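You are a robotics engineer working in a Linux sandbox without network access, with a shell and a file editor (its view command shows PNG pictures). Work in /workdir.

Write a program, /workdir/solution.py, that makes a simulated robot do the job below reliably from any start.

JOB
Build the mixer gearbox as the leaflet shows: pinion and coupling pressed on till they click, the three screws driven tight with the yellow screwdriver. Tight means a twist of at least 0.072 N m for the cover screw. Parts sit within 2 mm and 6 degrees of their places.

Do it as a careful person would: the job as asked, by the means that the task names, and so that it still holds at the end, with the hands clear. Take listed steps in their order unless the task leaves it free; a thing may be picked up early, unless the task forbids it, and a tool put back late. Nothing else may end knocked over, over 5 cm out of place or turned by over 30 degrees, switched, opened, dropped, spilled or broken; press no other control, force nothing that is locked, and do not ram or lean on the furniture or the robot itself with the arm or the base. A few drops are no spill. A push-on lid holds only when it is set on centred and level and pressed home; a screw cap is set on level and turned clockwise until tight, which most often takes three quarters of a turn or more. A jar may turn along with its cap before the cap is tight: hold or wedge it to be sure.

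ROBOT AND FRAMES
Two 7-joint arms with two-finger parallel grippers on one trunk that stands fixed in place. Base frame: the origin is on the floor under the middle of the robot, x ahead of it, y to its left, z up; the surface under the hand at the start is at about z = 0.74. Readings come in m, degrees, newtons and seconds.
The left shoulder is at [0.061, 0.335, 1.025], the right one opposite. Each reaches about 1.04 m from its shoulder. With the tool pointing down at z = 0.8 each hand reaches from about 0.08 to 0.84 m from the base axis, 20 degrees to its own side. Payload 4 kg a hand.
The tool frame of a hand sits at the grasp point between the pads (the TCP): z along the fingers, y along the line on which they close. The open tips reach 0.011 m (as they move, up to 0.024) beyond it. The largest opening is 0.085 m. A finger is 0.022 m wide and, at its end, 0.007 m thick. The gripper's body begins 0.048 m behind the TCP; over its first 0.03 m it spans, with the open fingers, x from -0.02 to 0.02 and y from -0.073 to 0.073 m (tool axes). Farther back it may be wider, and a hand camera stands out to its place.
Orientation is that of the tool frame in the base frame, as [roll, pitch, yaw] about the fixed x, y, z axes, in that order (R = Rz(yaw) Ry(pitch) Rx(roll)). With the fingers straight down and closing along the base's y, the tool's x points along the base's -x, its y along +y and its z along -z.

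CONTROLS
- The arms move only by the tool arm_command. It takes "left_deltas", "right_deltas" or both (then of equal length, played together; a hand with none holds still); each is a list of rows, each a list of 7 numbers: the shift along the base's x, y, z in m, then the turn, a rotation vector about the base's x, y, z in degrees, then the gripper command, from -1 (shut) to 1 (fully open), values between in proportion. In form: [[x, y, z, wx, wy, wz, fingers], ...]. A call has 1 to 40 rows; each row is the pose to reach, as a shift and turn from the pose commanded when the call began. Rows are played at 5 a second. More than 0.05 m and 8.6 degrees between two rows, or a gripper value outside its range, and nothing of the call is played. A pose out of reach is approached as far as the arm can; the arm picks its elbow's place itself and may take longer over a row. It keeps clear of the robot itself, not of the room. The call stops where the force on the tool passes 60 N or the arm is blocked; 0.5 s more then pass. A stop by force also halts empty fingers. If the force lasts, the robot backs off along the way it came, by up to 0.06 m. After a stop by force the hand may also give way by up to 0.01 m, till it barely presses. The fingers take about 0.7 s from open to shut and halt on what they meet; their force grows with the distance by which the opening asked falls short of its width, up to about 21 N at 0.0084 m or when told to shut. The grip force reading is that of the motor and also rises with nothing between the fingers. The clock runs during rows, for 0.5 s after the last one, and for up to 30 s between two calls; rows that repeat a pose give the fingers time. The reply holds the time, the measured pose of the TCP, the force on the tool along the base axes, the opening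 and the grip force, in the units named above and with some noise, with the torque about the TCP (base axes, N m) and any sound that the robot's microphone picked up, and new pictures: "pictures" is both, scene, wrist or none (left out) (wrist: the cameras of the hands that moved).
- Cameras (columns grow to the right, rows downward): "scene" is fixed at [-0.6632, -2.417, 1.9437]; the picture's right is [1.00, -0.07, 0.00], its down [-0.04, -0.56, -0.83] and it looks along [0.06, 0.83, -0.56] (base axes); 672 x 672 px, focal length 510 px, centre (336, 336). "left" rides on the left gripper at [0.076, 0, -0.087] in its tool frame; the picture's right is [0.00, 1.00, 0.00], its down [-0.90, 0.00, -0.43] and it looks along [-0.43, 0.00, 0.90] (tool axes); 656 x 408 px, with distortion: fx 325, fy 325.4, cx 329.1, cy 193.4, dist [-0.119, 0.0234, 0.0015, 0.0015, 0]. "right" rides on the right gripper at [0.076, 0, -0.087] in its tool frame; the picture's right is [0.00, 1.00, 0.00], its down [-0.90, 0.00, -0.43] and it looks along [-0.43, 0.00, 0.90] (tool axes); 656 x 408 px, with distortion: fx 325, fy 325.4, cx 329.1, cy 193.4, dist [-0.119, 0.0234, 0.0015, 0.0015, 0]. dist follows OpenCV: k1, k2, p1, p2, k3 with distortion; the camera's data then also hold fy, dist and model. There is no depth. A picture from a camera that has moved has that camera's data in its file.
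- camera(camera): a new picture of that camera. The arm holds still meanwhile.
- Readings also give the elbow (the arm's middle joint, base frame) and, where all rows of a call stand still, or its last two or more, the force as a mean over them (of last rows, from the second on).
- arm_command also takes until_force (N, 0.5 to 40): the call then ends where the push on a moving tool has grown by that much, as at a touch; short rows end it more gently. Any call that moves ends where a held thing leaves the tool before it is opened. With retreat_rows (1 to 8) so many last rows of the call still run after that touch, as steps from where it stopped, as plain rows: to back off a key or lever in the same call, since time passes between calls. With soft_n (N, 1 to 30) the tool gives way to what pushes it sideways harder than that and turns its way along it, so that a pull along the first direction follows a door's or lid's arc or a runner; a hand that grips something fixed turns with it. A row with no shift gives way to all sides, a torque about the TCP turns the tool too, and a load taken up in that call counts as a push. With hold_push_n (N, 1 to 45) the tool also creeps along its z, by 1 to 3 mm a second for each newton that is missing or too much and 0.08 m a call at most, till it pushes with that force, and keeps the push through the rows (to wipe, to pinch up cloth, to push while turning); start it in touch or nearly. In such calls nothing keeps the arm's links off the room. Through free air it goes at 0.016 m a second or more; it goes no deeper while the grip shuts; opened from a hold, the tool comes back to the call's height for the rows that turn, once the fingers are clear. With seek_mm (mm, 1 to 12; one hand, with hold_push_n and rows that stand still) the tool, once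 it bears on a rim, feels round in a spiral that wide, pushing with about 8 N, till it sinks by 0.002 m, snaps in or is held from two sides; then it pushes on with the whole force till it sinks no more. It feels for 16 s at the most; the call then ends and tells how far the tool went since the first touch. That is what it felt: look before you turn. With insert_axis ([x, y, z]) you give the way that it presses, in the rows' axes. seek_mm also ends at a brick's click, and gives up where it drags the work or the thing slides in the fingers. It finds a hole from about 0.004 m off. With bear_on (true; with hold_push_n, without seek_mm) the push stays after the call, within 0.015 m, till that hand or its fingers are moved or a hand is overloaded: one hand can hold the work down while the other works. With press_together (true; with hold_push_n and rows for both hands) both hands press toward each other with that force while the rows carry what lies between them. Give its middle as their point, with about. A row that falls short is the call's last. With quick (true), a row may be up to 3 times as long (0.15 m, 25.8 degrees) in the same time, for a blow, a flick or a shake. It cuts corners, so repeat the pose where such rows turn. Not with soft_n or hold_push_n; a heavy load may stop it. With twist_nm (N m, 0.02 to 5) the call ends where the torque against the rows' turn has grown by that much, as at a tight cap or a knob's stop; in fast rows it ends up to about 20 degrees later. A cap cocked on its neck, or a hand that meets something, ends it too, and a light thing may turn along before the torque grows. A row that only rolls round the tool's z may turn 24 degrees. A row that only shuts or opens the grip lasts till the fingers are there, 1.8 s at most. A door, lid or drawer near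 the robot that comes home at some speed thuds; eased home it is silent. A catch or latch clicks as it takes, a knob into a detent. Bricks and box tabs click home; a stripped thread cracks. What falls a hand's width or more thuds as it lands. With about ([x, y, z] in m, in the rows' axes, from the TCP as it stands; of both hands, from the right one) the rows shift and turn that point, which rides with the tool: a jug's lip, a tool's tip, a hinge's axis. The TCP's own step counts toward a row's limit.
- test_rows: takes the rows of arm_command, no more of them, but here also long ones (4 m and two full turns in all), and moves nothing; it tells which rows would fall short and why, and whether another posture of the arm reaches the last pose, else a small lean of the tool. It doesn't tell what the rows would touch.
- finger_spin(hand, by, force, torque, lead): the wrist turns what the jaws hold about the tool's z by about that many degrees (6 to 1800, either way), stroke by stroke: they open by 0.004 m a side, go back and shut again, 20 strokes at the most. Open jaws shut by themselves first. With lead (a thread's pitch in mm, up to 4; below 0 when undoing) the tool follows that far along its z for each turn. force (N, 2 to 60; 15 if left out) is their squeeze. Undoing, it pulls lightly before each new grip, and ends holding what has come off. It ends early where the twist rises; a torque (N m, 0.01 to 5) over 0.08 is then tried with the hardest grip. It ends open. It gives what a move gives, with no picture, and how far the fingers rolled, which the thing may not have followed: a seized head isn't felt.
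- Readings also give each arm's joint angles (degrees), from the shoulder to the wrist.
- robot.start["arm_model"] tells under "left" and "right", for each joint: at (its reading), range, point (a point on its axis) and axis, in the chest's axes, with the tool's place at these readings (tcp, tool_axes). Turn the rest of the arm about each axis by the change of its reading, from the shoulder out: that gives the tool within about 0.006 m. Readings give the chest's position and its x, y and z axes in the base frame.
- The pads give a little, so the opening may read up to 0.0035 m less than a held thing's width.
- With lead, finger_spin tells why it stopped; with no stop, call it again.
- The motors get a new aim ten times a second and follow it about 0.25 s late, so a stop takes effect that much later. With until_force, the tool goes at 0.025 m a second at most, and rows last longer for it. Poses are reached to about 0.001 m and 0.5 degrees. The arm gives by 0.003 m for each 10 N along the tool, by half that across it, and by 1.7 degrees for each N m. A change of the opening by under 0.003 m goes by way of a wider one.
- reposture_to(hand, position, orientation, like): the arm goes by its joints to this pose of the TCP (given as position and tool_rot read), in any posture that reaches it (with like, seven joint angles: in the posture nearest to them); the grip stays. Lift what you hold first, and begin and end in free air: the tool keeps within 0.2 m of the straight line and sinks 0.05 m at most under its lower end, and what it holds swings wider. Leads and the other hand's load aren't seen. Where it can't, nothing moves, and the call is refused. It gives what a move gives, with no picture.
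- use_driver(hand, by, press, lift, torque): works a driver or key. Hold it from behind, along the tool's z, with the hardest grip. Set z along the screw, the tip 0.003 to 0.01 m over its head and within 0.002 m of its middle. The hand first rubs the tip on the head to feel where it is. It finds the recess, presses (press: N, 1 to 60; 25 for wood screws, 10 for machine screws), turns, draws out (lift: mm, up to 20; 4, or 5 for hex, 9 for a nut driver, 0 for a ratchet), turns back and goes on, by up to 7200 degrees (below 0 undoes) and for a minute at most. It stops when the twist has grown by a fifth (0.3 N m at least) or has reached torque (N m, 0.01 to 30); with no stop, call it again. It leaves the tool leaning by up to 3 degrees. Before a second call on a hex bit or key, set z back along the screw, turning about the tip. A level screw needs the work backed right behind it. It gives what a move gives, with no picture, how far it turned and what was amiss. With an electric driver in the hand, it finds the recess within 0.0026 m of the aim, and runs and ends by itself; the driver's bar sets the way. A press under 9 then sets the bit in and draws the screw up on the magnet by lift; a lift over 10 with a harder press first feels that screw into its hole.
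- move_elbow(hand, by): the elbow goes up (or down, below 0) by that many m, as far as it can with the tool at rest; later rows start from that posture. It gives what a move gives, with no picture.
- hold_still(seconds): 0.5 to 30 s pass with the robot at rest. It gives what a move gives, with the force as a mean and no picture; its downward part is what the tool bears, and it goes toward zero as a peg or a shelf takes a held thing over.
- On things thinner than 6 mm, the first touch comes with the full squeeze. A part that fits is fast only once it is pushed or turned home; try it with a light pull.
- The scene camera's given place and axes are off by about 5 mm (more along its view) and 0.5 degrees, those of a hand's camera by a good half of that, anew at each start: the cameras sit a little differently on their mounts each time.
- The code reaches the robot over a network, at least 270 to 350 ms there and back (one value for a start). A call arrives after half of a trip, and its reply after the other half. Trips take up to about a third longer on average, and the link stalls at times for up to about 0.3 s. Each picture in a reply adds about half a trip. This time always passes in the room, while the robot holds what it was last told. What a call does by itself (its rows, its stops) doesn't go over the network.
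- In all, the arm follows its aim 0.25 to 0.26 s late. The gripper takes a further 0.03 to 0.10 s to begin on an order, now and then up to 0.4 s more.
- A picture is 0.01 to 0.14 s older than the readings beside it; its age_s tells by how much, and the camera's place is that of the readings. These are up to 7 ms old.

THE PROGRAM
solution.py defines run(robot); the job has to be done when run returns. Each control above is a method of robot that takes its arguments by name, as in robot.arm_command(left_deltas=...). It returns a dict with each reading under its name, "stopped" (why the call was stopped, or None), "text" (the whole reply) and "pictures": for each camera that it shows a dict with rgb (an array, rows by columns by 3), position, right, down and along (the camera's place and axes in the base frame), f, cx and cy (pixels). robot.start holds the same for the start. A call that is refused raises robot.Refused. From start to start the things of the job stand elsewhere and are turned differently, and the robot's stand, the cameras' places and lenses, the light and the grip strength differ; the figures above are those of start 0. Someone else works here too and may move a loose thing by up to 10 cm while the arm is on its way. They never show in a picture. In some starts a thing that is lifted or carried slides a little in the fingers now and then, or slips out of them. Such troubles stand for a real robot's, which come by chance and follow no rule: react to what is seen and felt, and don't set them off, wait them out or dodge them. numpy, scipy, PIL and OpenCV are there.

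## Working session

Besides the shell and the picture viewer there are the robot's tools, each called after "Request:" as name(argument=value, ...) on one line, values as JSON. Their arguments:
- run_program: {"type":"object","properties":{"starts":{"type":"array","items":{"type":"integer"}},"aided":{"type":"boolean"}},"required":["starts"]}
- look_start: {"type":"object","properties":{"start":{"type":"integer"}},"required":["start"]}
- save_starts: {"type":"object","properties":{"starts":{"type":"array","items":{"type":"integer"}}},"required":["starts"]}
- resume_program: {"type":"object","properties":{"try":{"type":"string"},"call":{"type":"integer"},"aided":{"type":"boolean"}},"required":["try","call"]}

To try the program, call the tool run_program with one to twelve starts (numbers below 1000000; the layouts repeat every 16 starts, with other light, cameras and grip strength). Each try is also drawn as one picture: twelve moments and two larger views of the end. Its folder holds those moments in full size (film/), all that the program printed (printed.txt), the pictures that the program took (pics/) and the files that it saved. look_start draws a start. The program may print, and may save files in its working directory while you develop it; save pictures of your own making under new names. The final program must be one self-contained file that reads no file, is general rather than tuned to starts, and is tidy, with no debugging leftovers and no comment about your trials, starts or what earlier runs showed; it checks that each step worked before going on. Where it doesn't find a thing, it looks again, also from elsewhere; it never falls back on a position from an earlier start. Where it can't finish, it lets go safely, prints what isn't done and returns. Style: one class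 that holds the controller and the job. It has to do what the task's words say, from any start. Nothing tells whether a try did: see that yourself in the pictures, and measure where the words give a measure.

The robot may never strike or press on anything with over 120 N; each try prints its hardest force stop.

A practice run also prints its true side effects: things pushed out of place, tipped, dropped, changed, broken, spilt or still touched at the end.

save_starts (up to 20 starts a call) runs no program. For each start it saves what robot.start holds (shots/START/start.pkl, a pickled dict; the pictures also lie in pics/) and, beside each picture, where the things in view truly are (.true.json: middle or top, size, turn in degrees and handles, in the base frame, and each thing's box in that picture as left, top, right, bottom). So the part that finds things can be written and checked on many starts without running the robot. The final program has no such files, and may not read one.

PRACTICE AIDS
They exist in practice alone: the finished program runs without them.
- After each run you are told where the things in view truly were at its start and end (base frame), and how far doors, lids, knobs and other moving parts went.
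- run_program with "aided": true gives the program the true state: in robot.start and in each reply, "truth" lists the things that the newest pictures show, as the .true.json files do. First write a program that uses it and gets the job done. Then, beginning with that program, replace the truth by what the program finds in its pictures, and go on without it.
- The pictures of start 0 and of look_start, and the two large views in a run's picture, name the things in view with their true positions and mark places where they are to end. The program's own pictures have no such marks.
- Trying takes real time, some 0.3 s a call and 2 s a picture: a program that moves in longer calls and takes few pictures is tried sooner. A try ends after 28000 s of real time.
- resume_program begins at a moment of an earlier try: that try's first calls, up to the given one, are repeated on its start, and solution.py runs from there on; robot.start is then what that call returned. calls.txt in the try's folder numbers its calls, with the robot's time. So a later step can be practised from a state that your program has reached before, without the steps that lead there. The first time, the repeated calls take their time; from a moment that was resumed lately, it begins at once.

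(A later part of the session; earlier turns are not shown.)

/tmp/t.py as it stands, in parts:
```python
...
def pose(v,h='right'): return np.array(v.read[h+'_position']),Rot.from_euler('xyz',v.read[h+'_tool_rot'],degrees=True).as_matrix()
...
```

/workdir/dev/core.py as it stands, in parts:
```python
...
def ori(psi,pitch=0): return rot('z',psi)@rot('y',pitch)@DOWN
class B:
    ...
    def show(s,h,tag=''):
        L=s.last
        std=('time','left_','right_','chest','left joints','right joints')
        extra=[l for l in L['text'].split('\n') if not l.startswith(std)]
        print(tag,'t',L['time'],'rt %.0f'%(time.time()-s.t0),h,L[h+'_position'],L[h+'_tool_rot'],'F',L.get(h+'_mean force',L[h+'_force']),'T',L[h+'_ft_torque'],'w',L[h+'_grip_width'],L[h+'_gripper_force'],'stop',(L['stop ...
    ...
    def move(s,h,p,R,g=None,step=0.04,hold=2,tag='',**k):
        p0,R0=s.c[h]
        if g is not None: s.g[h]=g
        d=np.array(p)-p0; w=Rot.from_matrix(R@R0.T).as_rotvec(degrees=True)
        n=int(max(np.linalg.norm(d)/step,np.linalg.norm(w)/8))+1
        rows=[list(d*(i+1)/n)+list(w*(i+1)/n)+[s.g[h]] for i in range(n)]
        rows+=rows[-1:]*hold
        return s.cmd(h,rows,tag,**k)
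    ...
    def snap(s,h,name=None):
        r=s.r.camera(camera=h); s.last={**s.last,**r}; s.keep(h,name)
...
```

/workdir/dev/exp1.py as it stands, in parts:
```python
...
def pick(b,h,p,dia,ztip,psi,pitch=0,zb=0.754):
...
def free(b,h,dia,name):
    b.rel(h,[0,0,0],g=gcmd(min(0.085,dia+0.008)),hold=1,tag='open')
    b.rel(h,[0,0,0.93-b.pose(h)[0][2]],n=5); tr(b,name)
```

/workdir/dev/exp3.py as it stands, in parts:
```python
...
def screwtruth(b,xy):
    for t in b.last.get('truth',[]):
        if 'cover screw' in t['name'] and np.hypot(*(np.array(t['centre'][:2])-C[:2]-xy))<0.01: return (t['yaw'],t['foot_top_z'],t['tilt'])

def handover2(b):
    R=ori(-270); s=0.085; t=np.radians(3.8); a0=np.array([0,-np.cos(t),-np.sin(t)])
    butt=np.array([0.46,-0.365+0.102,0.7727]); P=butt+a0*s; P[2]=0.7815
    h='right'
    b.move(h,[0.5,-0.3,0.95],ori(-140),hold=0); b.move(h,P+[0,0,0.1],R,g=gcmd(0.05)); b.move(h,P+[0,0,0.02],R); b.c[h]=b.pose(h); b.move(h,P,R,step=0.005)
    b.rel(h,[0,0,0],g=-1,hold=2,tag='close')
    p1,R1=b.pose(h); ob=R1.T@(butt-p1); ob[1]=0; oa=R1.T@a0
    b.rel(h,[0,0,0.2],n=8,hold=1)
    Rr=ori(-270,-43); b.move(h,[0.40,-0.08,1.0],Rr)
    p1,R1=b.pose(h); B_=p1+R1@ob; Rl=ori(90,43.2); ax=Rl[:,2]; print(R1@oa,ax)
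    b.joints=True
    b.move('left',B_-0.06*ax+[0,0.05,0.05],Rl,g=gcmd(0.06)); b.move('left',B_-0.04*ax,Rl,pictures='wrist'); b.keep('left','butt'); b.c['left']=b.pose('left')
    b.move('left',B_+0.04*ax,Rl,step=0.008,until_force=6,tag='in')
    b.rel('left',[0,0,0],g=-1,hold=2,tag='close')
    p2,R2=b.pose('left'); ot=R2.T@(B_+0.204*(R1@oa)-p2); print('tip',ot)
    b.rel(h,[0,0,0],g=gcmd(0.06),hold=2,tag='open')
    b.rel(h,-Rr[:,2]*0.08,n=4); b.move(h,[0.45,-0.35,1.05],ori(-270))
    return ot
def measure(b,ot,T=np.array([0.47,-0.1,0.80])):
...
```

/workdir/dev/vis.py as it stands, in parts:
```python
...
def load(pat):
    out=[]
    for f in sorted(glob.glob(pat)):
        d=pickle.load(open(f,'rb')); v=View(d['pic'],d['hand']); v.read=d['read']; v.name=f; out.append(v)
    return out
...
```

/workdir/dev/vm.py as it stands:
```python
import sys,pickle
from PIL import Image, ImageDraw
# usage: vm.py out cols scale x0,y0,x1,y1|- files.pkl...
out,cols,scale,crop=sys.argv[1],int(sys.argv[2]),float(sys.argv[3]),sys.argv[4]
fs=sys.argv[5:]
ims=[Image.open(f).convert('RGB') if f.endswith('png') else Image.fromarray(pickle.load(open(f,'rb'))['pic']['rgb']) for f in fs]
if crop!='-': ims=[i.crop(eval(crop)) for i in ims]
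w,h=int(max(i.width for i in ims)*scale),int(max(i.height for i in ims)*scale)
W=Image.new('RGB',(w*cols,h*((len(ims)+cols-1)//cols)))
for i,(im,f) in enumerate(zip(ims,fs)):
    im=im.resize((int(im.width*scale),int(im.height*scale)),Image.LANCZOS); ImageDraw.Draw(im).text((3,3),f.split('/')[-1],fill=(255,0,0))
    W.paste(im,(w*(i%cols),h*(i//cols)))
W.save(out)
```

View /workdir/pics/a.png

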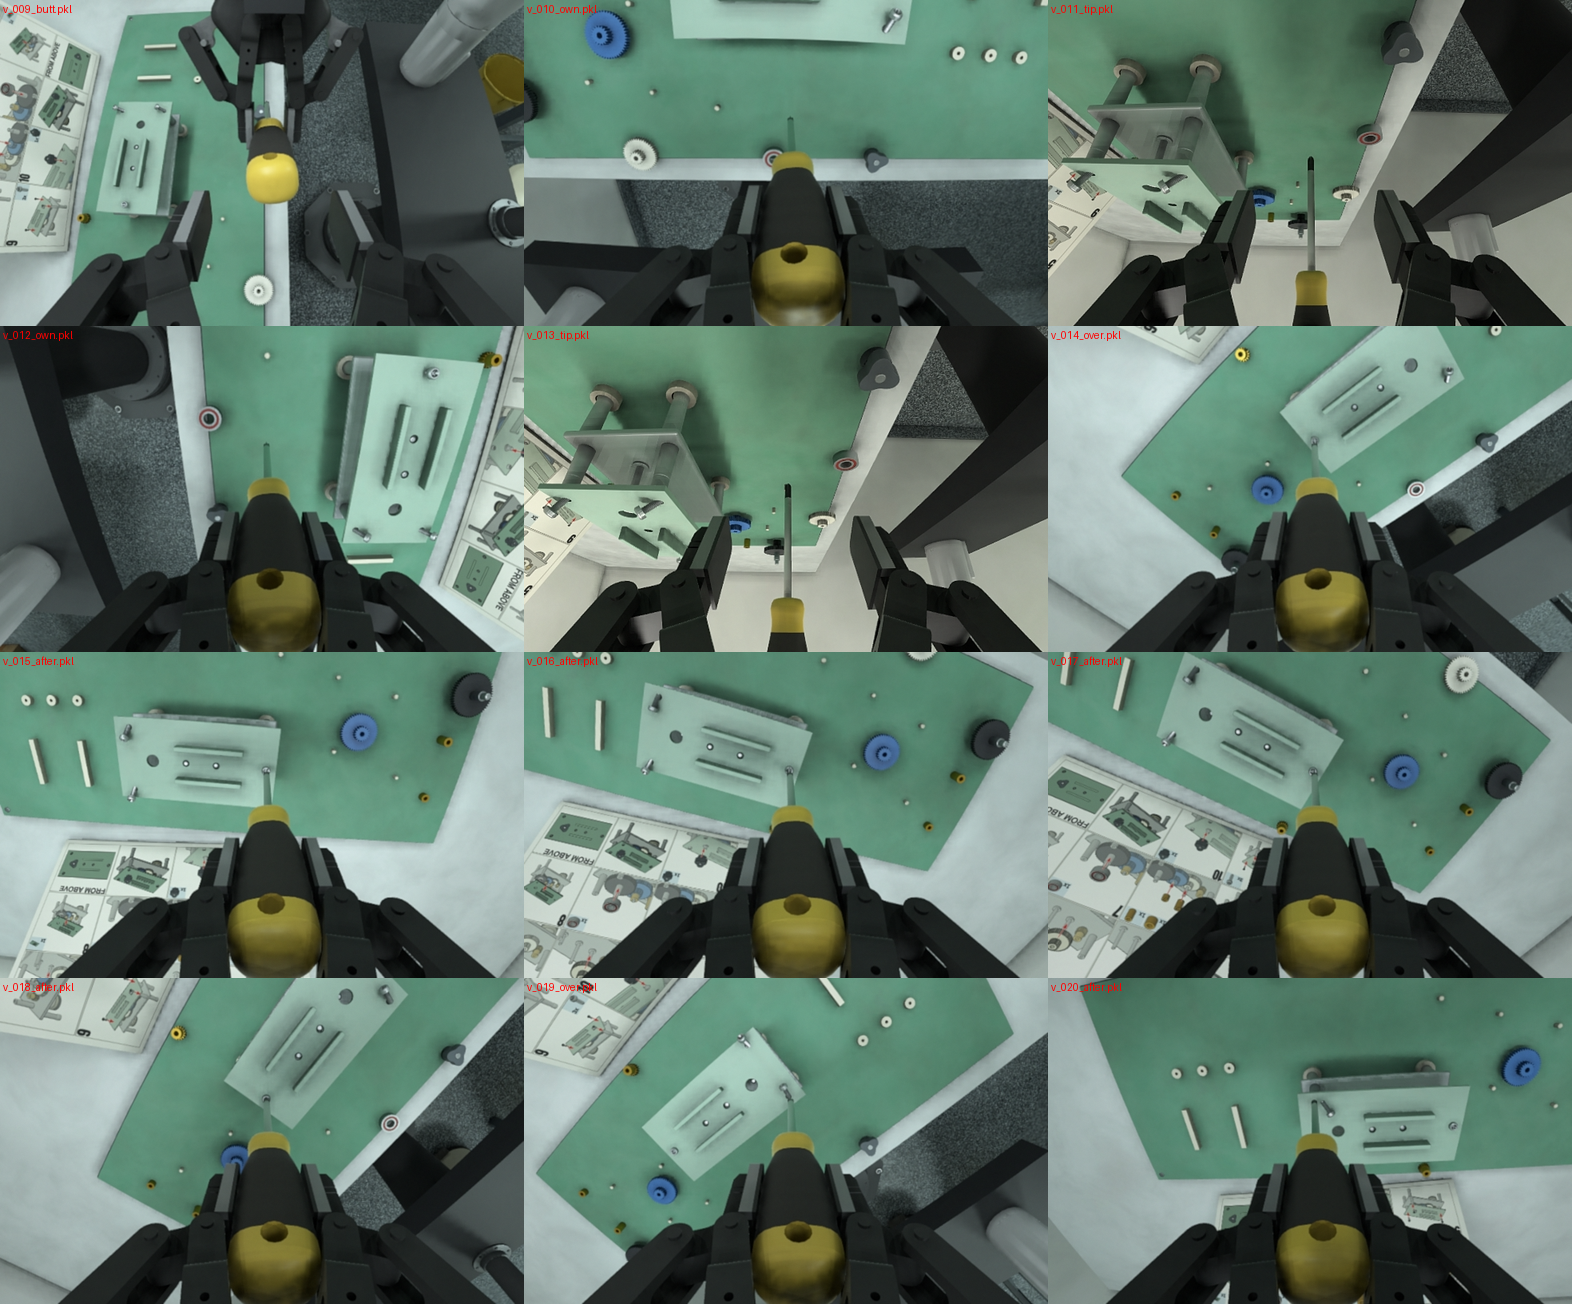

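```bash
cd /workdir; grep -A4 -E '^(seek|push)|^   err' runs/014_start13/printed.txt | cut -c1-420 | head -60;  python dev/vm.py pics/a.png 3 0.8 - runs/014_start13/v_00[2-8]*.pkl
```

```text
push t 22.9 rt 17 right [0.5905, -0.0934, 0.8741] [-179.9, 0.1, 89.8] F [-0.64, -0.4, 1.8] T [0.01, -0.09, 0.06] w 0.0388 22.2 stop  []
    TRUTH gearbox cover [0.001 0.    0.855] -90.0 0 [0.847, 0.863]
    TRUTH cover screw [ 0.106 -0.078  0.763] -41.0 0 [0.754, 0.772]
    TRUTH cover screw [0.096 0.065 0.763] 57.0 0 [0.754, 0.772]
    TRUTH cover screw [-0.088 -0.293  0.763] 146.0 0 [0.754, 0.772]
--
   err [-1.01636222  0.50354779  1.29419026]
seek t 61.1 rt 62 right [0.589, -0.0227, 0.877] [179.8, 0.0, -0.1] F [-0.09, 0.02, 5.46] T [-0.01, -0.04, -0.01] w 0.0092 21.8 stop  ['the right tool went since the first touch: [-0.0017, 0.0017, -0.0092]']
   at [ -2.07872596   2.17760146 841.3962353 ]
    TRUTH cover screw [ 0.106 -0.078  0.763] -41.0 0 [0.754, 0.772]
    TRUTH cover screw [-0.002  0.077  0.856] 67.0 8 [0.846, 0.866]
    TRUTH cover screw [-0.088 -0.293  0.763] 146.0 0 [0.754, 0.772]
--
   err [ 0.20127141 -0.33803576  3.09490782]
seek t 90.2 rt 95 right [0.6273, -0.1708, 0.8788] [180.0, -0.1, 0.0] F [0.43, -0.07, 5.08] T [0.0, 0.0, 0.01] w 0.0087 21.9 stop stopped in row 5 (right hand): it sank and bears again, or i ['the right tool went since the first touch: [0.003, -0.0018, -0.0075]']
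   at [  3.64972915  -1.3        843.19642751]
    TRUTH cover screw [ 0.035 -0.071  0.856] -47.0 30 [0.845, 0.867]
    TRUTH cover screw [0.002 0.075 0.853] 55.0 20 [0.842, 0.864]
    TRUTH cover screw [-0.088 -0.293  0.763] 146.0 0 [0.754, 0.772]
--
   err [0.1 0.  3.2]
seek t 129.1 rt 145 right [0.5508, -0.1675, 0.8843] [179.9, -0.4, -0.8] F [0.57, -0.9, 5.71] T [0.0, -0.14, -0.01] w 0.0088 21.5 stop  ['the right tool went since the first touch: [-0.0058, 0.0019, -0.0042]']
   at [ -5.00302139   1.93126974 846.50057572]
    TRUTH cover screw [ 0.035 -0.07   0.855] -52.0 36 [0.844, 0.867]
    TRUTH cover screw [0.    0.075 0.851] 57.0 0 [0.842, 0.86]
    TRUTH cover screw [-0.038 -0.068  0.856] 154.0 4 [0.847, 0.865]
```

View /workdir/pics/a.png

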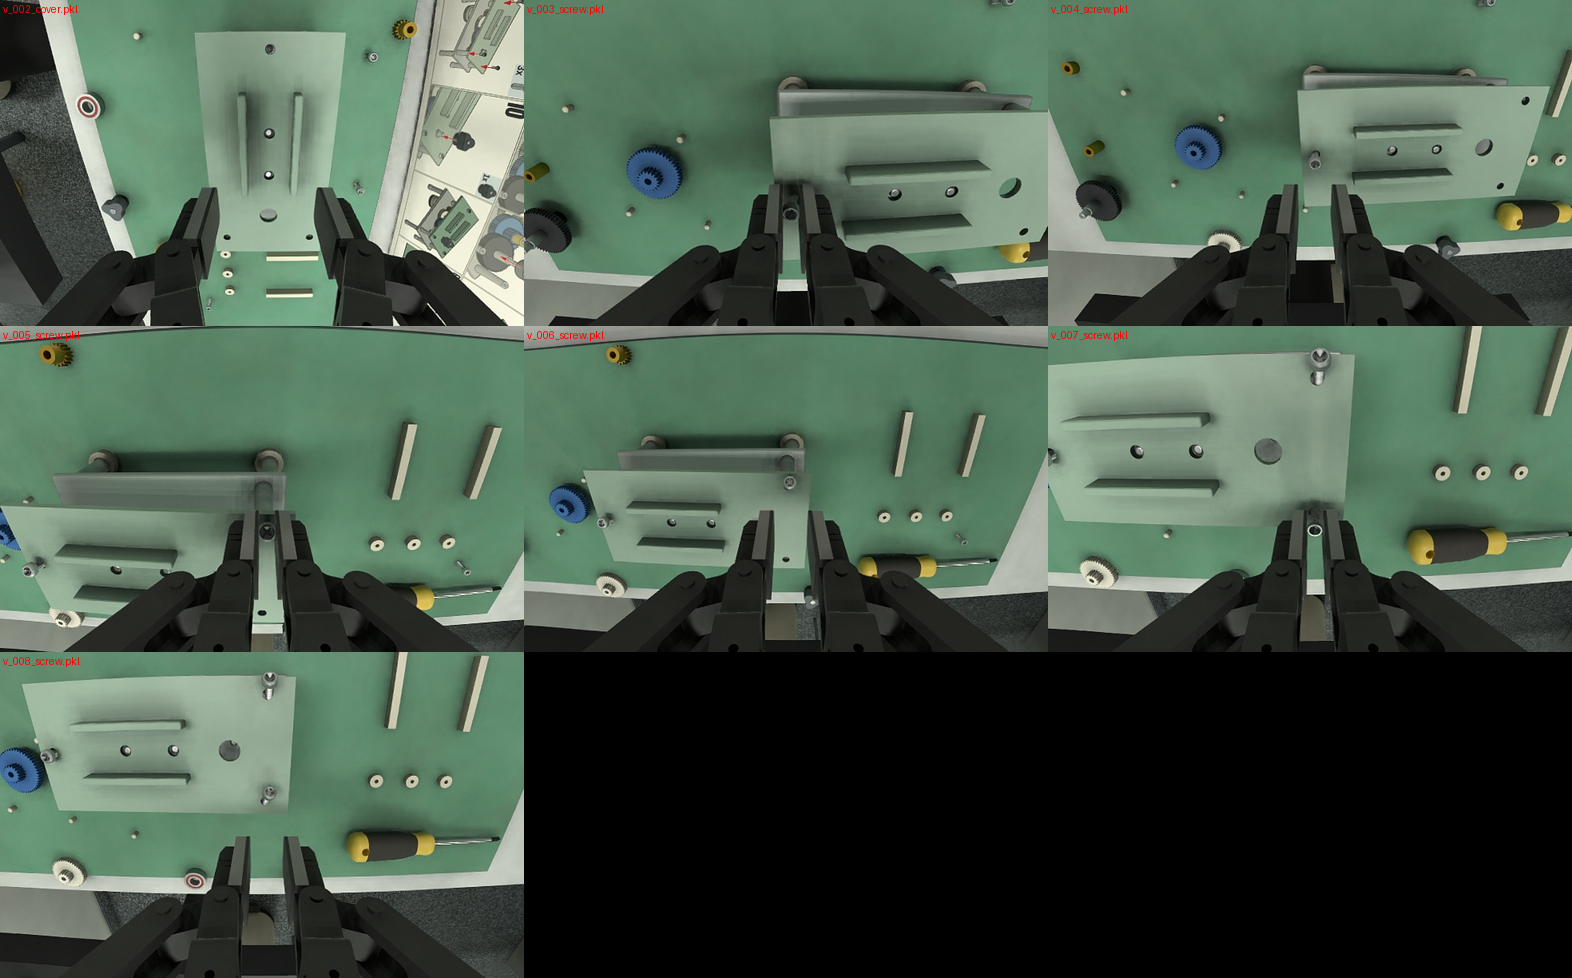

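```bash
cd /workdir
python - <<'E'
s=open('dev/exp3.py').read()
s=s.replace("b.move('left',B_+0.04*ax,Rl,step=0.008,until_force=6,tag='in')","b.move('left',B_+0.035*ax,Rl,step=0.008); b.move('left',B_+0.06*ax,Rl,step=0.002,until_force=2.5,tag='in')")
open('dev/exp3.py','w').write(s)
E
cat > solution.py <<'E'
import sys; sys.path.insert(0,'/workdir/dev')
from exp3 import *
def run(robot):
    b=B(robot)
    b.move('left',[0.4,0.4,1.05],ori(45))
    h='right'; b.h=h
    for p,xy in [([0.686,-0.035],[0,0.075]),([0.696,-0.178],[0.034,-0.0695]),([0.502,-0.393],[-0.034,-0.0695])]:
        off=pick(b,h,p,0.009,0.7665,-180)
        put(b,h,'screw',off,xy,0.8465,-180,3); free(b,h,0.009,'screw')
    ot=measure(b,handover2(b)); h='left'
    for xy,lean in [([0,0.075],5),([-0.034,-0.0695],8),([0.034,-0.0695],12)]:
        T=C+[xy[0],xy[1],0.865]; r=T-[0.061,0.335,0]; r[2]=0
        R=rot(np.cross(r,[0,0,1]),lean)@ori(140); P=T-R@ot-R[:,2]*0.005-[0,0,0.005]
        b.move(h,P+[-0.02,0.02,0.015],R); b.move(h,P+[0,0,0.008],R); b.c[h]=b.pose(h); b.move(h,P,R,step=0.005)
        p,R1=b.pose(h); b.snap(h,'over'); print('ERR',(p+R1@ot-T)*1000,screwtruth(b,xy))
        for k in range(3):
            b.last=robot.use_driver(hand=h,by=3600,press=10,lift=4,torque=0.12); b.show(h,'DRIVE'); 
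            p,R1=b.pose(h); st=b.last['stopped']; b.snap(h,'after'); e=(p+R1@ot-T)*1000; print('tip at',e,screwtruth(b,xy))
            if st or np.hypot(e[0],e[1])>6: break
        b.c[h]=b.pose(h); b.rel(h,[-0.005,0.005,0.02],n=3)
    print('\n'*40)
E
```

```text
(no output)
```

Request:
run_program(starts=[13], aided=true)

```text
start 13: the program ran to its end; ended at 286 s after 83 calls; force stops 0; side effects: gear driver is still touched; picture: runs/015_start13/film.png
truly, at the start (base frame, m): white gear middle [0.41, 0.094, 0.763], turned 37.0 degrees; blue gear middle [0.555, 0.097, 0.767], turned -95.0 degrees; black gear middle [0.49, 0.235, 0.78], turned 20.0 degrees; long bush middle [0.554, 0.226, 0.763], turned -113.0 degrees; short bush middle [0.643, 0.226, 0.759], turned 170.0 degrees; ball bearing middle [0.405, -0.08, 0.759], turned 117.0 degrees; gearbox cover middle [0.619, -0.345, 0.772], turned -84.0 degrees; brass pinion middle [0.716, -0.01, 0.763], turned -41.0 degrees; cover screw middle [0.696, -0.178, 0.763], turned -41.0 degrees; cover screw middle [0.686, -0.035, 0.763], turned 57.0 degrees; cover screw middle [0.502, -0.393, 0.763], turned 146.0 degrees; drive coupling middle [0.409, -0.203, 0.764], turned 40.0 degrees; gear case middle [0.59, -0.1, 0.802], turned -90.0 degrees; cross screwdriver middle [0.46, -0.365, 0.769], turned -90.0 degrees; green work board middle [0.565, -0.1, 0.752], turned -90.0 degrees; leaflet middle [0.858, -0.157, 0.873], turned -87.0 degrees
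truly, at the end (base frame, m): white gear middle [0.41, 0.094, 0.763], turned 37.0 degrees; blue gear middle [0.555, 0.097, 0.767], turned -95.0 degrees; black gear middle [0.49, 0.235, 0.78], turned 20.0 degrees; ball bearing middle [0.405, -0.08, 0.759], turned 117.0 degrees; gearbox cover middle [0.619, -0.345, 0.772], turned -84.0 degrees; brass pinion middle [0.716, -0.01, 0.763], turned -41.0 degrees; cover screw middle [0.624, -0.17, 0.851], turned -34.0 degrees; cover screw middle [0.59, -0.026, 0.85], turned -139.0 degrees; cover screw middle [0.556, -0.17, 0.851], turned 151.0 degrees; drive coupling middle [0.409, -0.203, 0.764], turned 40.0 degrees; cross screwdriver middle [0.608, -0.142, 0.928], turned -61.0 degrees; gear case middle [0.59, -0.101, 0.802], turned -90.0 degrees; green work board middle [0.565, -0.1, 0.752], turned -90.0 degrees; leaflet middle [0.858, -0.157, 0.873], turned -87.0 degrees
.57, -0.46] T [0.0, 0.03, 0.02] w 0.0324 21.0 stop  [] q [59.6, 47.8, 44.0, 43.1, -33.2, 89.5, 9.2] el [0.2252, 0.0609, 1.3028]
 t 199.1 rt 233 left [0.5424, -0.154, 1.0264] [179.3, -7.9, -39.8] F [0.47, -0.51, -0.98] T [0.0, 0.02, 0.01] w 0.0324 21.4 stop  [] q [55.2, 53.5, 42.6, 31.0, -35.2, 94.0, 5.3] el [0.2613, 0.0549, 1.2711]
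 t 200.8 rt 235 left [0.5405, -0.1532, 1.0206] [179.3, -7.9, -39.8] F [0.23, -0.05, -0.68] T [-0.04, 0.01, 0.0] w 0.0324 21.9 stop  [] q [56.0, 53.0, 42.6, 33.5, -34.8, 92.4, 6.0] el [0.2547, 0.0529, 1.2733]
ERR [-1.31725948  0.79837555  0.9680994 ] (151.0, [0.842, 0.86], 0)
DRIVE t 225.7 rt 280 left [0.5371, -0.1454, 0.9759] [-179.3, -12.7, -49.4] F [-0.5, 0.8, -2.1] T [0.04, -0.05, 0.02] w 0.0324 21.3 stop the bit has slid off the head ['turned: 0.0', 'stopped: the bit has slid off the head'] q [60.5, 47.3, 38.9, 55.3, -31.4, 73.1, 20.8] el [0.2206, 0.0602, 1.3079]
tip at [  3.77021753  -0.84118863 -41.4695295 ] (151.0, [0.842, 0.86], 0)
 t 227.7 rt 283 left [0.5318, -0.1409, 0.9954] [-179.3, -12.7, -49.4] F [-0.8, -0.9, -0.3] T [0.0, 0.01, -0.02] w 0.0324 22.0 stop  [] q [60.6, 45.7, 39.1, 54.7, -30.5, 75.0, 20.2] el [0.2127, 0.0677, 1.3128]
 t 229.4 rt 286 left [0.5807, -0.1266, 1.0323] [179.7, -11.8, -39.9] F [0.32, -0.16, -0.4] T [0.01, 0.03, -0.02] w 0.0324 22.1 stop  [] q [52.3, 50.6, 39.5, 36.4, -32.3, 87.5, 10.0] el [0.2652, 0.0738, 1.2875]
 t 230.9 rt 288 left [0.6001, -0.1465, 1.0237] [179.7, -11.8, -39.9] F [0.11, -0.41, -0.8] T [0.0, 0.01, 0.02] w 0.0324 21.5 stop  [] q [48.0, 57.0, 38.2, 22.4, -34.0, 92.8, 5.8] el [0.3033, 0.0713, 1.2517]
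 t 232.6 rt 289 left [0.6002, -0.1473, 1.0194] [179.7, -11.9, -39.9] F [-0.15, 0.32, -0.94] T [0.02, -0.03, -0.01] w 0.0324 21.4 stop  [] q [48.3, 57.0, 38.2, 23.4, -33.9, 92.0, 6.0] el [0.3015, 0.0698, 1.2527]
ERR [-0.70688455  0.62071255  1.58142278] (-34.0, [0.842, 0.86], 0)
DRIVE t 283.6 rt 375 left [0.607, -0.1394, 0.9604] [-173.0, 5.0, 172.1] F [0.4, 1.2, -0.2] T [0.1, -0.13, 0.03] w 0.0324 21.5 stop the bit has left its recess ['turned: 171.0', 'stopped: the bit has left its recess'] q [41.3, 60.2, 12.0, 23.8, -14.2, 88.8, 151.5] el [0.3392, 0.0917, 1.2326]
tip at [ -5.48350728  10.22883171 -58.95343287] (-34.0, [0.842, 0.86], 0)
 t 285.7 rt 379 left [0.6025, -0.1339, 0.9815] [-172.9, 4.8, 172.1] F [0.3, 0.1, -1.1] T [-0.02, 0.01, 0.01] w 0.0324 21.4 stop  [] q [41.0, 58.9, 11.7, 22.8, -14.0, 91.1, 151.4] el [0.3352, 0.098, 1.2398]
```

```bash
cd /workdir; grep -E '^(seek|in |DRIVE|ERR|tip|TIP|   err|   at)' runs/015_start13/printed.txt | cut -c1-380
```

```text
   err [-0.08376793  0.35952604  0.48688081]
seek t 24.6 rt 18 right [0.5881, -0.025, 0.8757] [-179.8, 0.2, 0.1] F [-0.6, -0.35, 2.07] T [0.01, 0.04, -0.02] w 0.0087 21.1 stop stopped in row 5 (right hand): it sank and bears again, or i ['the right tool went since the first touch: [0.0001, -0.0003, -0.0051]']
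   at [1.16021759e-01 1.22570703e-01 8.41587037e+02]
   err [0.6 3.2 1.6]
seek t 50.2 rt 42 right [0.6218, -0.1687, 0.8798] [179.4, -0.1, 0.0] F [-0.09, -0.57, 2.41] T [-0.01, -0.04, 0.02] w 0.0089 22.1 stop stopped in row 5 (right hand): it sank and bears again, or i ['the right tool went since the first touch: [-0.002, -0.0026, -0.0053]']
   at [-9.32984893e-01  3.97883490e-01  8.41404258e+02]
   err [-0.8312491  -0.3         1.69988001]
seek t 79.2 rt 82 right [0.5549, -0.1692, 0.8799] [-179.7, 0.1, 0.1] F [-0.05, -0.42, 2.68] T [0.0, -0.05, -0.06] w 0.009 21.3 stop stopped in row 5 (right hand): it sank and bears again, or i ['the right tool went since the first touch: [-0.0006, 0.0006, -0.0047]']
   at [-1.19721617e+00  4.96703494e-01  8.42300507e+02]
in t 112.5 rt 113 left [0.3974, -0.0464, 1.0137] [-179.8, -43.3, -90.2] F [0.4, 0.0, 2.2] T [0.02, 0.0, 0.02] w 0.0602 0.1 stop stopped in row 10 (left hand): the force on the tool changed [] q [6.0, 19.1, -25.6, 109.2, -47.7, 40.7, 95.0] el [0.194, 0.3224, 1.4187]
tip [-0.00060305  0.00161792  0.15442191]
TIP [-0.00060305  0.00161792  0.15442191] [-0.00063179  0.00092475  0.15604878] [0.19, 0.19]
ERR [-0.27453925  0.22252348  0.11072764] (59.0, [0.842, 0.86], 0)
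DRIVE t 192.9 rt 224 left [0.5769, -0.0148, 1.0041] [-174.8, -3.8, -95.5] F [0.2, -0.6, 0.3] T [-0.01, -0.01, 0.01] w 0.0324 21.4 stop the bit has slid off the head ['turned: 98.0', 'stopped: the bit has slid off the head'] q [48.0, 42.8, 34.7, 56.1, -25.2, 81.0, 75.8] el [0.2588, 0.1181, 1.332]
tip at [ -0.86598148  -0.69729921 -16.0903761 ] (-139.0, [0.841, 0.859], 0)
ERR [-1.31725948  0.79837555  0.9680994 ] (151.0, [0.842, 0.86], 0)
DRIVE t 225.7 rt 280 left [0.5371, -0.1454, 0.9759] [-179.3, -12.7, -49.4] F [-0.5, 0.8, -2.1] T [0.04, -0.05, 0.02] w 0.0324 21.3 stop the bit has slid off the head ['turned: 0.0', 'stopped: the bit has slid off the head'] q [60.5, 47.3, 38.9, 55.3, -31.4, 73.1, 20.8] el [0.2206, 0.0602, 1.3079]
tip at [  3.77021753  -0.84118863 -41.4695295 ] (151.0, [0.842, 0.86], 0)
ERR [-0.70688455  0.62071255  1.58142278] (-34.0, [0.842, 0.86], 0)
DRIVE t 283.6 rt 375 left [0.607, -0.1394, 0.9604] [-173.0, 5.0, 172.1] F [0.4, 1.2, -0.2] T [0.1, -0.13, 0.03] w 0.0324 21.5 stop the bit has left its recess ['turned: 171.0', 'stopped: the bit has left its recess'] q [41.3, 60.2, 12.0, 23.8, -14.2, 88.8, 151.5] el [0.3392, 0.0917, 1.2326]
tip at [ -5.48350728  10.22883171 -58.95343287] (-34.0, [0.842, 0.86], 0)
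```

```bash
cd /workdir
python - <<'E'
import pickle,numpy as np
s=pickle.load(open('/workdir/shots/13/start.pkl','rb'))
print(s.keys())
for h in('left','right'):
    m=s['arm_model'][h]; print(h)
    if isinstance(m,dict):
        for k,v in m.items():
            if isinstance(v,list) and isinstance(v[0],dict):
                for j in v: print('  ',j)
            else: print(k,v)
print(s['chest position'],s['chest axes'])
E
for i in 0 1 2 3 8 14; do python -c "
import pickle;s=pickle.load(open('/workdir/shots/$i/start.pkl','rb'));print(s['chest position'],s['left_position'],s['left_tool_rot'],s['right_position'],s['right_tool_rot'],s['right_joint angles'])"; done
```

```text
dict_keys(['stopped', 'text', 'time', 'left_position', 'left_tool_rot', 'left_force', 'left_ft_torque', 'left_grip_width', 'left_gripper_force', 'left_joint angles', 'left_elbow', 'right_position', 'right_tool_rot', 'right_force', 'right_ft_torque', 'right_grip_width', 'right_gripper_force', 'right_joint angles', 'right_elbow', 'chest position', 'chest axes', 'pictures', 'arm_model'])
left
at [9.2, 19.37, -29.16, 71.7, 9.3, 91.22, 143.25]
range [[-175.0, 175.0], [-126.0, 126.0], [-175.0, 175.0], [2.0, 145.0], [-175.0, 175.0], [-117.0, 117.0], [-175.0, 175.0]]
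point [[0.06, 0.33, -0.1284], [0.0609, 0.3353, 0.0], [0.1307, 0.3304, 0.1985], [0.1958, 0.3143, 0.398], [0.359, 0.1845, 0.4035], [0.4437, 0.121, 0.4057], [0.4436, 0.1209, 0.2383]]
axis [[0.0, 0.0, -1.0], [0.1599, 0.9871, 0.0], [0.3273, -0.053, 0.9434], [0.5934, 0.7885, -0.1616], [0.8009, -0.5984, 0.0214], [0.5985, 0.8011, 0.0], [0.0, 0.0, -1.0]]
slides [False, False, False, False, False, False, False]
tcp [0.4436, 0.1209, 0.0962]
tool_axes [[-1.0, 0.0002, 0.0], [0.0002, 1.0, 0.0], [0.0, 0.0, -1.0]]
right
at [-13.24, 28.01, -46.6, 79.97, 20.24, 80.54, 146.73]
range [[-175.0, 175.0], [-126.0, 126.0], [-175.0, 175.0], [2.0, 145.0], [-175.0, 175.0], [-117.0, 117.0], [-175.0, 175.0]]
point [[0.06, -0.33, -0.1284], [0.0588, -0.3352, 0.0], [0.1535, -0.3641, 0.1857], [0.2467, -0.3815, 0.3736], [0.4157, -0.2635, 0.3416], [0.5029, -0.2061, 0.3242], [0.5029, -0.2059, 0.1568]]
axis [[0.0, 0.0, 1.0], [0.229, 0.9734, 0.0], [-0.4572, 0.1075, -0.8829], [-0.4671, 0.8157, 0.3412], [-0.8249, -0.5409, 0.1641], [-0.5484, 0.8362, 0.0], [-0.0003, -0.0001, 1.0]]
slides [False, False, False, False, False, False, False]
tcp [0.5029, -0.2059, 0.0147]
tool_axes [[-1.0, 0.0003, -0.0003], [0.0003, 1.0, 0.0001], [0.0003, 0.0001, -1.0]]
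[0.0, 0.0001, 1.0247] [[1.0, -0.0002, 0.0], [0.0002, 1.0, 0.0], [0.0, 0.0, 1.0]]
[0.0002, -0.0002, 1.0248] [0.4436, 0.1214, 1.0461] [180.0, 0.0, 180.0] [0.4042, -0.2195, 1.0958] [-180.0, 0.1, -180.0] [-37.0, 19.4, -74.9, 88.6, 18.8, 86.2, 141.8]
[0.0, -0.0001, 1.0249] [0.3849, 0.2517, 1.114] [180.0, 0.0, 180.0] [0.449, -0.0987, 1.1026] [-180.0, 0.0, -180.0] [15.2, 21.0, -23.9, 72.0, 8.4, 88.7, 142.1]
[0.0001, -0.0, 1.0248] [0.4229, 0.1811, 1.069] [-180.0, 0.0, -180.0] [0.4627, -0.2849, 1.0306] [180.0, 0.0, 180.0] [-40.7, 32.7, -76.3, 91.1, 32.1, 81.6, 141.6]
[-0.0002, -0.0, 1.0248] [0.436, 0.1465, 1.0806] [-180.0, 0.0, -180.0] [0.4139, -0.2005, 1.0747] [179.9, 0.1, -180.0] [-26.5, 18.2, -62.6, 89.7, 16.3, 81.9, 142.8]
[0.0001, -0.0, 1.0247] [0.4532, 0.0789, 1.0486] [180.0, 0.0, 180.0] [0.4442, -0.3132, 1.1076] [-180.0, 0.1, 180.0] [-48.6, 28.3, -82.8, 82.8, 28.1, 92.8, 148.4]
[-0.0001, 0.0, 1.0247] [0.4218, 0.183, 1.1062] [-180.0, 0.0, 180.0] [0.439, -0.1372, 1.0934] [180.0, 0.0, -180.0] [4.6, 18.2, -31.7, 78.8, 9.5, 85.7, 144.2]
```

```bash
cd /workdir; cat > dev/kin.py <<'E'
from core import *
UP,FORE,HAND=0.4208,0.3143,0.3095
LIM=np.array([175,126,175,145,175,117,175.])
def unit(v): return v/np.linalg.norm(v)
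def ang(a,b,ax): return np.degrees(np.arctan2(np.cross(a,b)@ax,a@b))
def sh(h): return np.array([0.06,0.335 if h=='left' else -0.335,1.025])
def ik(h,p,R,sw,flip=False):
    """sw: elbow swivel, 0 up, positive outward"""
    s=1 if h=='left' else -1; S=sh(h); z=R[:,2]; W=p-HAND*z; d=np.linalg.norm(W-S); e=(W-S)/d
    a=(UP**2-FORE**2+d*d)/2/d
    if a>=UP or d>=UP+FORE: return None,None
    up=unit(np.array([0,0,1.])-e*e[2]); out=s*np.cross(up,e)
    E=S+a*e+np.sqrt(UP**2-a*a)*(np.cos(np.radians(sw))*up+np.sin(np.radians(sw))*out)
    u=unit(E-S); f=unit(W-E); a2=unit(np.cross([0,0,1.],u)); a4=unit(np.cross(u,f)); a6=unit(np.cross(f,z))*(-1 if flip else 1)
    q=np.array([-s*np.degrees(np.arctan2(u[1],u[0])),np.degrees(np.arccos(u[2])),s*ang(a2,a4,u),ang(u,f,a4),s*ang(a4,a6,f),ang(f,z,a6),s*ang(a6,-R[:,1],z)])
    return q,E
def swivel(h,p,R,E):
    s=1 if h=='left' else -1; S=sh(h); e=unit(p-HAND*R[:,2]-S); up=unit(np.array([0,0,1.])-e*e[2]); out=s*np.cross(up,e)
    return np.degrees(np.arctan2((E-S)@out,(E-S)@up))
E
cat > /tmp/t.py <<'E'
import sys; sys.path.insert(0,'dev')
from kin import *
np.set_printoptions(precision=0,suppress=True,linewidth=200)
p=np.array([0.5894, -0.0351, 1.0361]); R=Rot.from_euler('xyz',[179.8, 36.0, -111.1],degrees=True).as_matrix(); sw=swivel('right',p,R,np.array([0.4644, -0.4329, 1.0768])); print(sw,ik('right',p,R,sw))
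al=30
for h,T in [('right',(0.69,0.075)),('right',(0.59,-0.025)),('right',(0.456,-0.12)),('left',(0.724,-0.02)),('left',(0.49,0.125))]:
  S=sh(h); rad=np.degrees(np.arctan2(T[1]-S[1],T[0]-S[0])); print(h,T,rad)
  for sw in (60,90):
    for d in (-45,0,45):
        R=ori(rad+d,-al); p=np.array([T[0],T[1],0.858+0.16]); q,E=ik(h,p,R,sw,True); print('  ',sw,d,q,E*1000 if q is not None else 0)
print('pick')
for h in ('right','left'):
  for c in [(0.69,-0.1),(0.69,0),(0.49,-0.05),(0.59,0.1),(0.49,0.05)]:
    p=np.array([c[0]-0.13,c[1]-0.21,0.78]); R=ori(90,56)
    for sw in (-60,-30,0,30,60):
        q,E=ik(h,p,R,sw,True); q2,_=ik(h,p,R,sw); print(h,c,sw,q,q2,E*1000 if q is not None else 0)
E
python /tmp/t.py
```

```text
122.11726278537488 (array([ -14.,   83., -131.,   84.,   89.,   96.,  175.]), array([ 0., -0.,  1.]))
right (0.69, 0.075) 33.055822811553675
   60 -45 [ 28.  61. -66.  35. -97. -91. -69.] [ 386. -161. 1226.]
   60 0 [   9.   57.  -72.   56. -113.  -69.  -30.] [ 407. -282. 1257.]
   60 45 [   9.   61.  -66.   35. -143.  -77.   37.] [ 425. -279. 1226.]
   90 -45 [  27.   69.  -96.   35.  -68. -101.  -68.] [ 411. -158. 1176.]
   90 0 [   8.   68. -100.   56.  -87.  -85.  -32.] [ 448. -283. 1180.]
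   90 45 [   7.   69.  -96.   35. -114.  -85.   31.] [ 449. -284. 1176.]
right (0.59, -0.025) 30.323606862549987
   60 -45 [  7.  52. -80.  77. -99. -93. -94.] [ 388. -296. 1285.]
   60 0 [ -13.   49.  -86.   89. -109.  -66.  -49.] [ 370. -405. 1301.]
   60 45 [ -18.   52.  -80.   77. -140.  -62.   22.] [ 375. -435. 1285.]
   90 -45 [   8.   67. -105.   77.  -78. -114.  -94.] [ 445. -284. 1186.]
   90 0 [ -10.   67. -109.   89.  -90.  -90.  -53.] [ 440. -403. 1192.]
   90 45 [ -17.   67. -105.   77. -114.  -79.    9.] [ 432. -448. 1186.]
right (0.456, -0.12) 28.49883147304876
   60 -45 [ -10.   45.  -98.  107. -108.  -96. -115.] [ 353. -385. 1323.]
   60 0 [ -36.   43. -108.  117. -112.  -66.  -64.] [ 292. -503. 1333.]
   60 45 [ -45.   45.  -98.  107. -142.  -54.   13.] [ 270. -546. 1323.]
   90 -45 [  -2.   64. -116.  107.  -97. -123. -121.] [ 439. -351. 1208.]
   90 0 [ -25.   62. -122.  117. -101.  -94.  -72.] [ 398. -491. 1221.]
   90 45 [ -38.   64. -116.  107. -120.  -75.   -7.] [ 359. -568. 1208.]
left (0.724, -0.02) -28.13067794191305
   60 -45 [   4.   62.  -66.   34. -143.  -77.   38.] [ 429.  309. 1225.]
   60 0 [   4.   57.  -72.   55. -113.  -69.  -30.] [ 411.  311. 1256.]
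   60 45 [ 23.  62. -66.  34. -97. -91. -69.] [ 400.  188. 1225.]
   90 -45 [   3.   69.  -96.   34. -114.  -85.   31.] [ 452.  316. 1176.]
   90 0 [   3.   68. -100.   55.  -87.  -85.  -32.] [ 451.  315. 1180.]
   90 45 [  22.   69.  -96.   34.  -68. -101.  -68.] [ 424.  187. 1176.]
left (0.49, 0.125) -26.029592191513462
   60 -45 [ -43.   46.  -95.  103. -141.  -55.   14.] [ 282.  541. 1317.]
   60 0 [ -35.   44. -103.  113. -111.  -66.  -62.] [ 300.  500. 1329.]
   60 45 [ -10.   46.  -95.  103. -106.  -96. -112.] [ 358.  387. 1317.]
   90 -45 [ -37.   65. -114.  103. -119.  -75.   -5.] [ 364.  565. 1203.]
   90 0 [ -25.   63. -119.  113.  -98.  -93.  -69.] [ 400.  495. 1215.]
   90 45 [  -4.   65. -114.  103.  -93. -122. -116.] [ 440.  362. 1203.]
pick
right (0.69, -0.1) -60 [ 57.  81.  60.  77. 170. -65.  74.] [  57.   81.   60.   77.  -10.   65. -106.] [ 286.   14. 1091.]
right (0.69, -0.1) -30 [  46.   70.   32.   77. -159.  -67.   51.] [  46.   70.   32.   77.   21.   67. -129.] [ 335.  -52. 1172.]
right (0.69, -0.1) 0 [  29.   65.    0.   77. -133.  -79.   33.] [  29.   65.    0.   77.   47.   79. -147.] [ 393. -148. 1202.]
right (0.69, -0.1) 30 [  13.   70.  -32.   77. -111.  -97.   22.] [  13.   70.  -32.   77.   69.   97. -158.] [ 444. -247. 1172.]
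right (0.69, -0.1) 60 [   2.   81.  -60.   77.  -91. -118.   18.] [   2.   81.  -60.   77.   89.  118. -162.] [ 475. -323. 1091.]
right (0.69, 0) -60 [ 60.  83.  60.  62. 168. -81.  69.] [  60.   83.   60.   62.  -12.   81. -111.] [ 270.   26. 1073.]
right (0.69, 0) -30 [  51.   74.   31.   62. -164.  -81.   51.] [  51.   74.   31.   62.   16.   81. -129.] [ 317.  -23. 1140.]
right (0.69, 0) 0 [  37.   71.    0.   62. -139.  -90.   36.] [  37.   71.    0.   62.   41.   90. -144.] [ 375.  -94. 1165.]
right (0.69, 0) 30 [  24.   74.  -31.   62. -116. -104.   25.] [  24.   74.  -31.   62.   64.  104. -155.] [ 429. -169. 1140.]
right (0.69, 0) 60 [  15.   83.  -60.   62.  -93. -121.   21.] [  15.   83.  -60.   62.   87.  121. -159.] [ 464. -227. 1073.]
right (0.49, -0.05) -60 [ 84.  78.  61. 106. 161. -61.  71.] [  84.   78.   61.  106.  -19.   61. -109.] [ 102.   74. 1114.]
right (0.49, -0.05) -30 [  70.   63.   34.  106. -169.  -59.   40.] [  70.   63.   34.  106.   11.   59. -140.] [ 189.   17. 1216.]
right (0.49, -0.05) 0 [  48.   57.   -0.  106. -144.  -69.   12.] [  48.   57.   -0.  106.   36.   69. -168.] [ 297.  -73. 1253.]
right (0.49, -0.05) 30 [  26.   63.  -34.  106. -126.  -89.   -7.] [ 26.  63. -34. 106.  54.  89. 173.] [ 398. -172. 1216.]
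right (0.49, -0.05) 60 [  12.   78.  -61.  106. -115. -112.  -21.] [ 12.  78. -61. 106.  65. 112. 159.] [ 463. -253. 1114.]
right (0.59, 0.1) -60 [ 73.  83.  60.  63. 164. -90.  62.] [  73.   83.   60.   63.  -16.   90. -118.] [ 182.   65. 1075.]
right (0.59, 0.1) -30 [  64.   74.   31.   63. -172.  -89.   45.] [  64.   74.   31.   63.    8.   89. -135.] [ 239.   27. 1142.]
right (0.59, 0.1) 0 [  50.   70.   -0.   63. -148.  -95.   28.] [  50.   70.   -0.   63.   32.   95. -152.] [ 313.  -30. 1167.]
right (0.59, 0.1) 30 [  37.   74.  -31.   63. -126. -107.   15.] [  37.   74.  -31.   63.   54.  107. -165.] [ 383.  -92. 1142.]
right (0.59, 0.1) 60 [  28.   83.  -60.   63. -105. -123.    6.] [  28.   83.  -60.   63.   75.  123. -174.] [ 431. -142. 1075.]
right (0.49, 0.05) -60 [ 87.  79.  61.  89. 161. -77.  64.] [  87.   79.   61.   89.  -19.   77. -116.] [  84.   78. 1103.]
right (0.49, 0.05) -30 [  74.   66.   33.   89. -175.  -75.   40.] [  74.   66.   33.   89.    5.   75. -140.] [ 166.   36. 1193.]
right (0.49, 0.05) 0 [  55.   61.   -0.   89. -151.  -81.   17.] [  55.   61.   -0.   89.   29.   81. -163.] [ 271.  -31. 1226.]
right (0.49, 0.05) 30 [  36.   66.  -33.   89. -132.  -96.   -2.] [ 36.  66. -33.  89.  48.  96. 178.] [ 371. -106. 1193.]
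right (0.49, 0.05) 60 [  24.   79.  -61.   89. -118. -116.  -16.] [ 24.  79. -61.  89.  62. 116. 164.] [ 439. -169. 1103.]
left (0.69, -0.1) -60 [ 60.  84.  60.  61.  52. -74. -74.] [  60.   84.   60.   61. -128.   74.  106.] [ 270.  -26. 1072.]
left (0.69, -0.1) -30 [ 51.  74.  31.  61.  74. -58. -65.] [  51.   74.   31.   61. -106.   58.  115.] [ 317.   21. 1138.]
left (0.69, -0.1) 0 [ 38.  71.   0.  61.  97. -41. -64.] [ 38.  71.   0.  61. -83.  41. 116.] [ 374.   91. 1162.]
left (0.69, -0.1) 30 [ 25.  74. -31.  61. 133. -26. -77.] [ 25.  74. -31.  61. -47.  26. 103.] [ 428.  164. 1138.]
left (0.69, -0.1) 60 [  16.   84.  -60.   61. -163.  -21. -119.] [ 16.  84. -60.  61.  17.  21.  61.] [ 462.  221. 1072.]
left (0.69, 0) -60 [ 57.  81.  60.  76.  53. -85. -62.] [  57.   81.   60.   76. -127.   85.  118.] [ 284.  -15. 1090.]
left (0.69, 0) -30 [ 46.  70.  32.  76.  72. -67. -52.] [  46.   70.   32.   76. -108.   67.  128.] [ 333.   50. 1171.]
left (0.69, 0) 0 [ 30.  65.   0.  76.  92. -46. -48.] [ 30.  65.   0.  76. -88.  46. 132.] [ 392.  144. 1200.]
left (0.69, 0) 30 [ 14.  70. -32.  76. 122. -26. -58.] [ 14.  70. -32.  76. -58.  26. 122.] [ 444.  241. 1171.]
left (0.69, 0) 60 [   3.   81.  -60.   76. -165.  -17. -114.] [  3.  81. -60.  76.  15.  17.  66.] [ 475.  316. 1090.]
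left (0.49, -0.05) -60 [ 85.  78.  61. 104.  42. -84. -56.] [  85.   78.   61.  104. -138.   84.  124.] [  99.  -74. 1114.]
left (0.49, -0.05) -30 [ 70.  63.  34. 104.  51. -65. -38.] [  70.   63.   34.  104. -129.   65.  142.] [ 187.  -19. 1215.]
left (0.49, -0.05) 0 [ 48.  57.   0. 104.  53. -44. -17.] [  48.   57.    0.  104. -127.   44.  163.] [ 295.   70. 1252.]
left (0.49, -0.05) 30 [ 27.  63. -34. 104.  38. -24.  16.] [  27.   63.  -34.  104. -142.   24. -164.] [ 396.  167. 1215.]
left (0.49, -0.05) 60 [ 12.  78. -61. 104. -21. -19.  94.] [ 12.  78. -61. 104. 159.  19. -86.] [ 462.  247. 1114.]
left (0.59, 0.1) -60 [  62.   78.   61.  107.   55. -100.  -42.] [  62.   78.   61.  107. -125.  100.  138.] [ 254.  -27. 1115.]
left (0.59, 0.1) -30 [ 47.  63.  34. 107.  68. -76. -29.] [  47.   63.   34.  107. -112.   76.  151.] [ 313.   59. 1217.]
left (0.59, 0.1) 0 [ 25.  57.   0. 107.  77. -50. -19.] [  25.   57.    0.  107. -103.   50.  161.] [ 379.  185. 1254.]
left (0.59, 0.1) 30 [  3.  63. -34. 107.  84. -24. -12.] [  3.  63. -34. 107. -96.  24. 168.] [ 434.  315. 1217.]
left (0.59, 0.1) 60 [-11.  78. -61. 107. -85.  -3. 170.] [-11.  78. -61. 107.  95.   3. -10.] [ 463.  416. 1115.]
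left (0.49, 0.05) -60 [ 78.  77.  61. 118.  46. -98. -43.] [  78.   77.   61.  118. -134.   98.  137.] [ 147.  -66. 1118.]
left (0.49, 0.05) -30 [ 62.  62.  34. 118.  55. -76. -25.] [  62.   62.   34.  118. -125.   76.  155.] [ 231.    7. 1226.]
left (0.49, 0.05) 0 [ 38.  55.   0. 118.  56. -52.  -7.] [  38.   55.    0.  118. -124.   52.  173.] [ 331.  120. 1265.]
left (0.49, 0.05) 30 [ 15.  62. -34. 118.  42. -30.  22.] [  15.   62.  -34.  118. -138.   30. -158.] [ 418.  242. 1226.]
left (0.49, 0.05) 60 [ -1.  77. -61. 118. -11. -21.  90.] [ -1.  77. -61. 118. 169.  21. -90.] [ 470.  340. 1118.]
```

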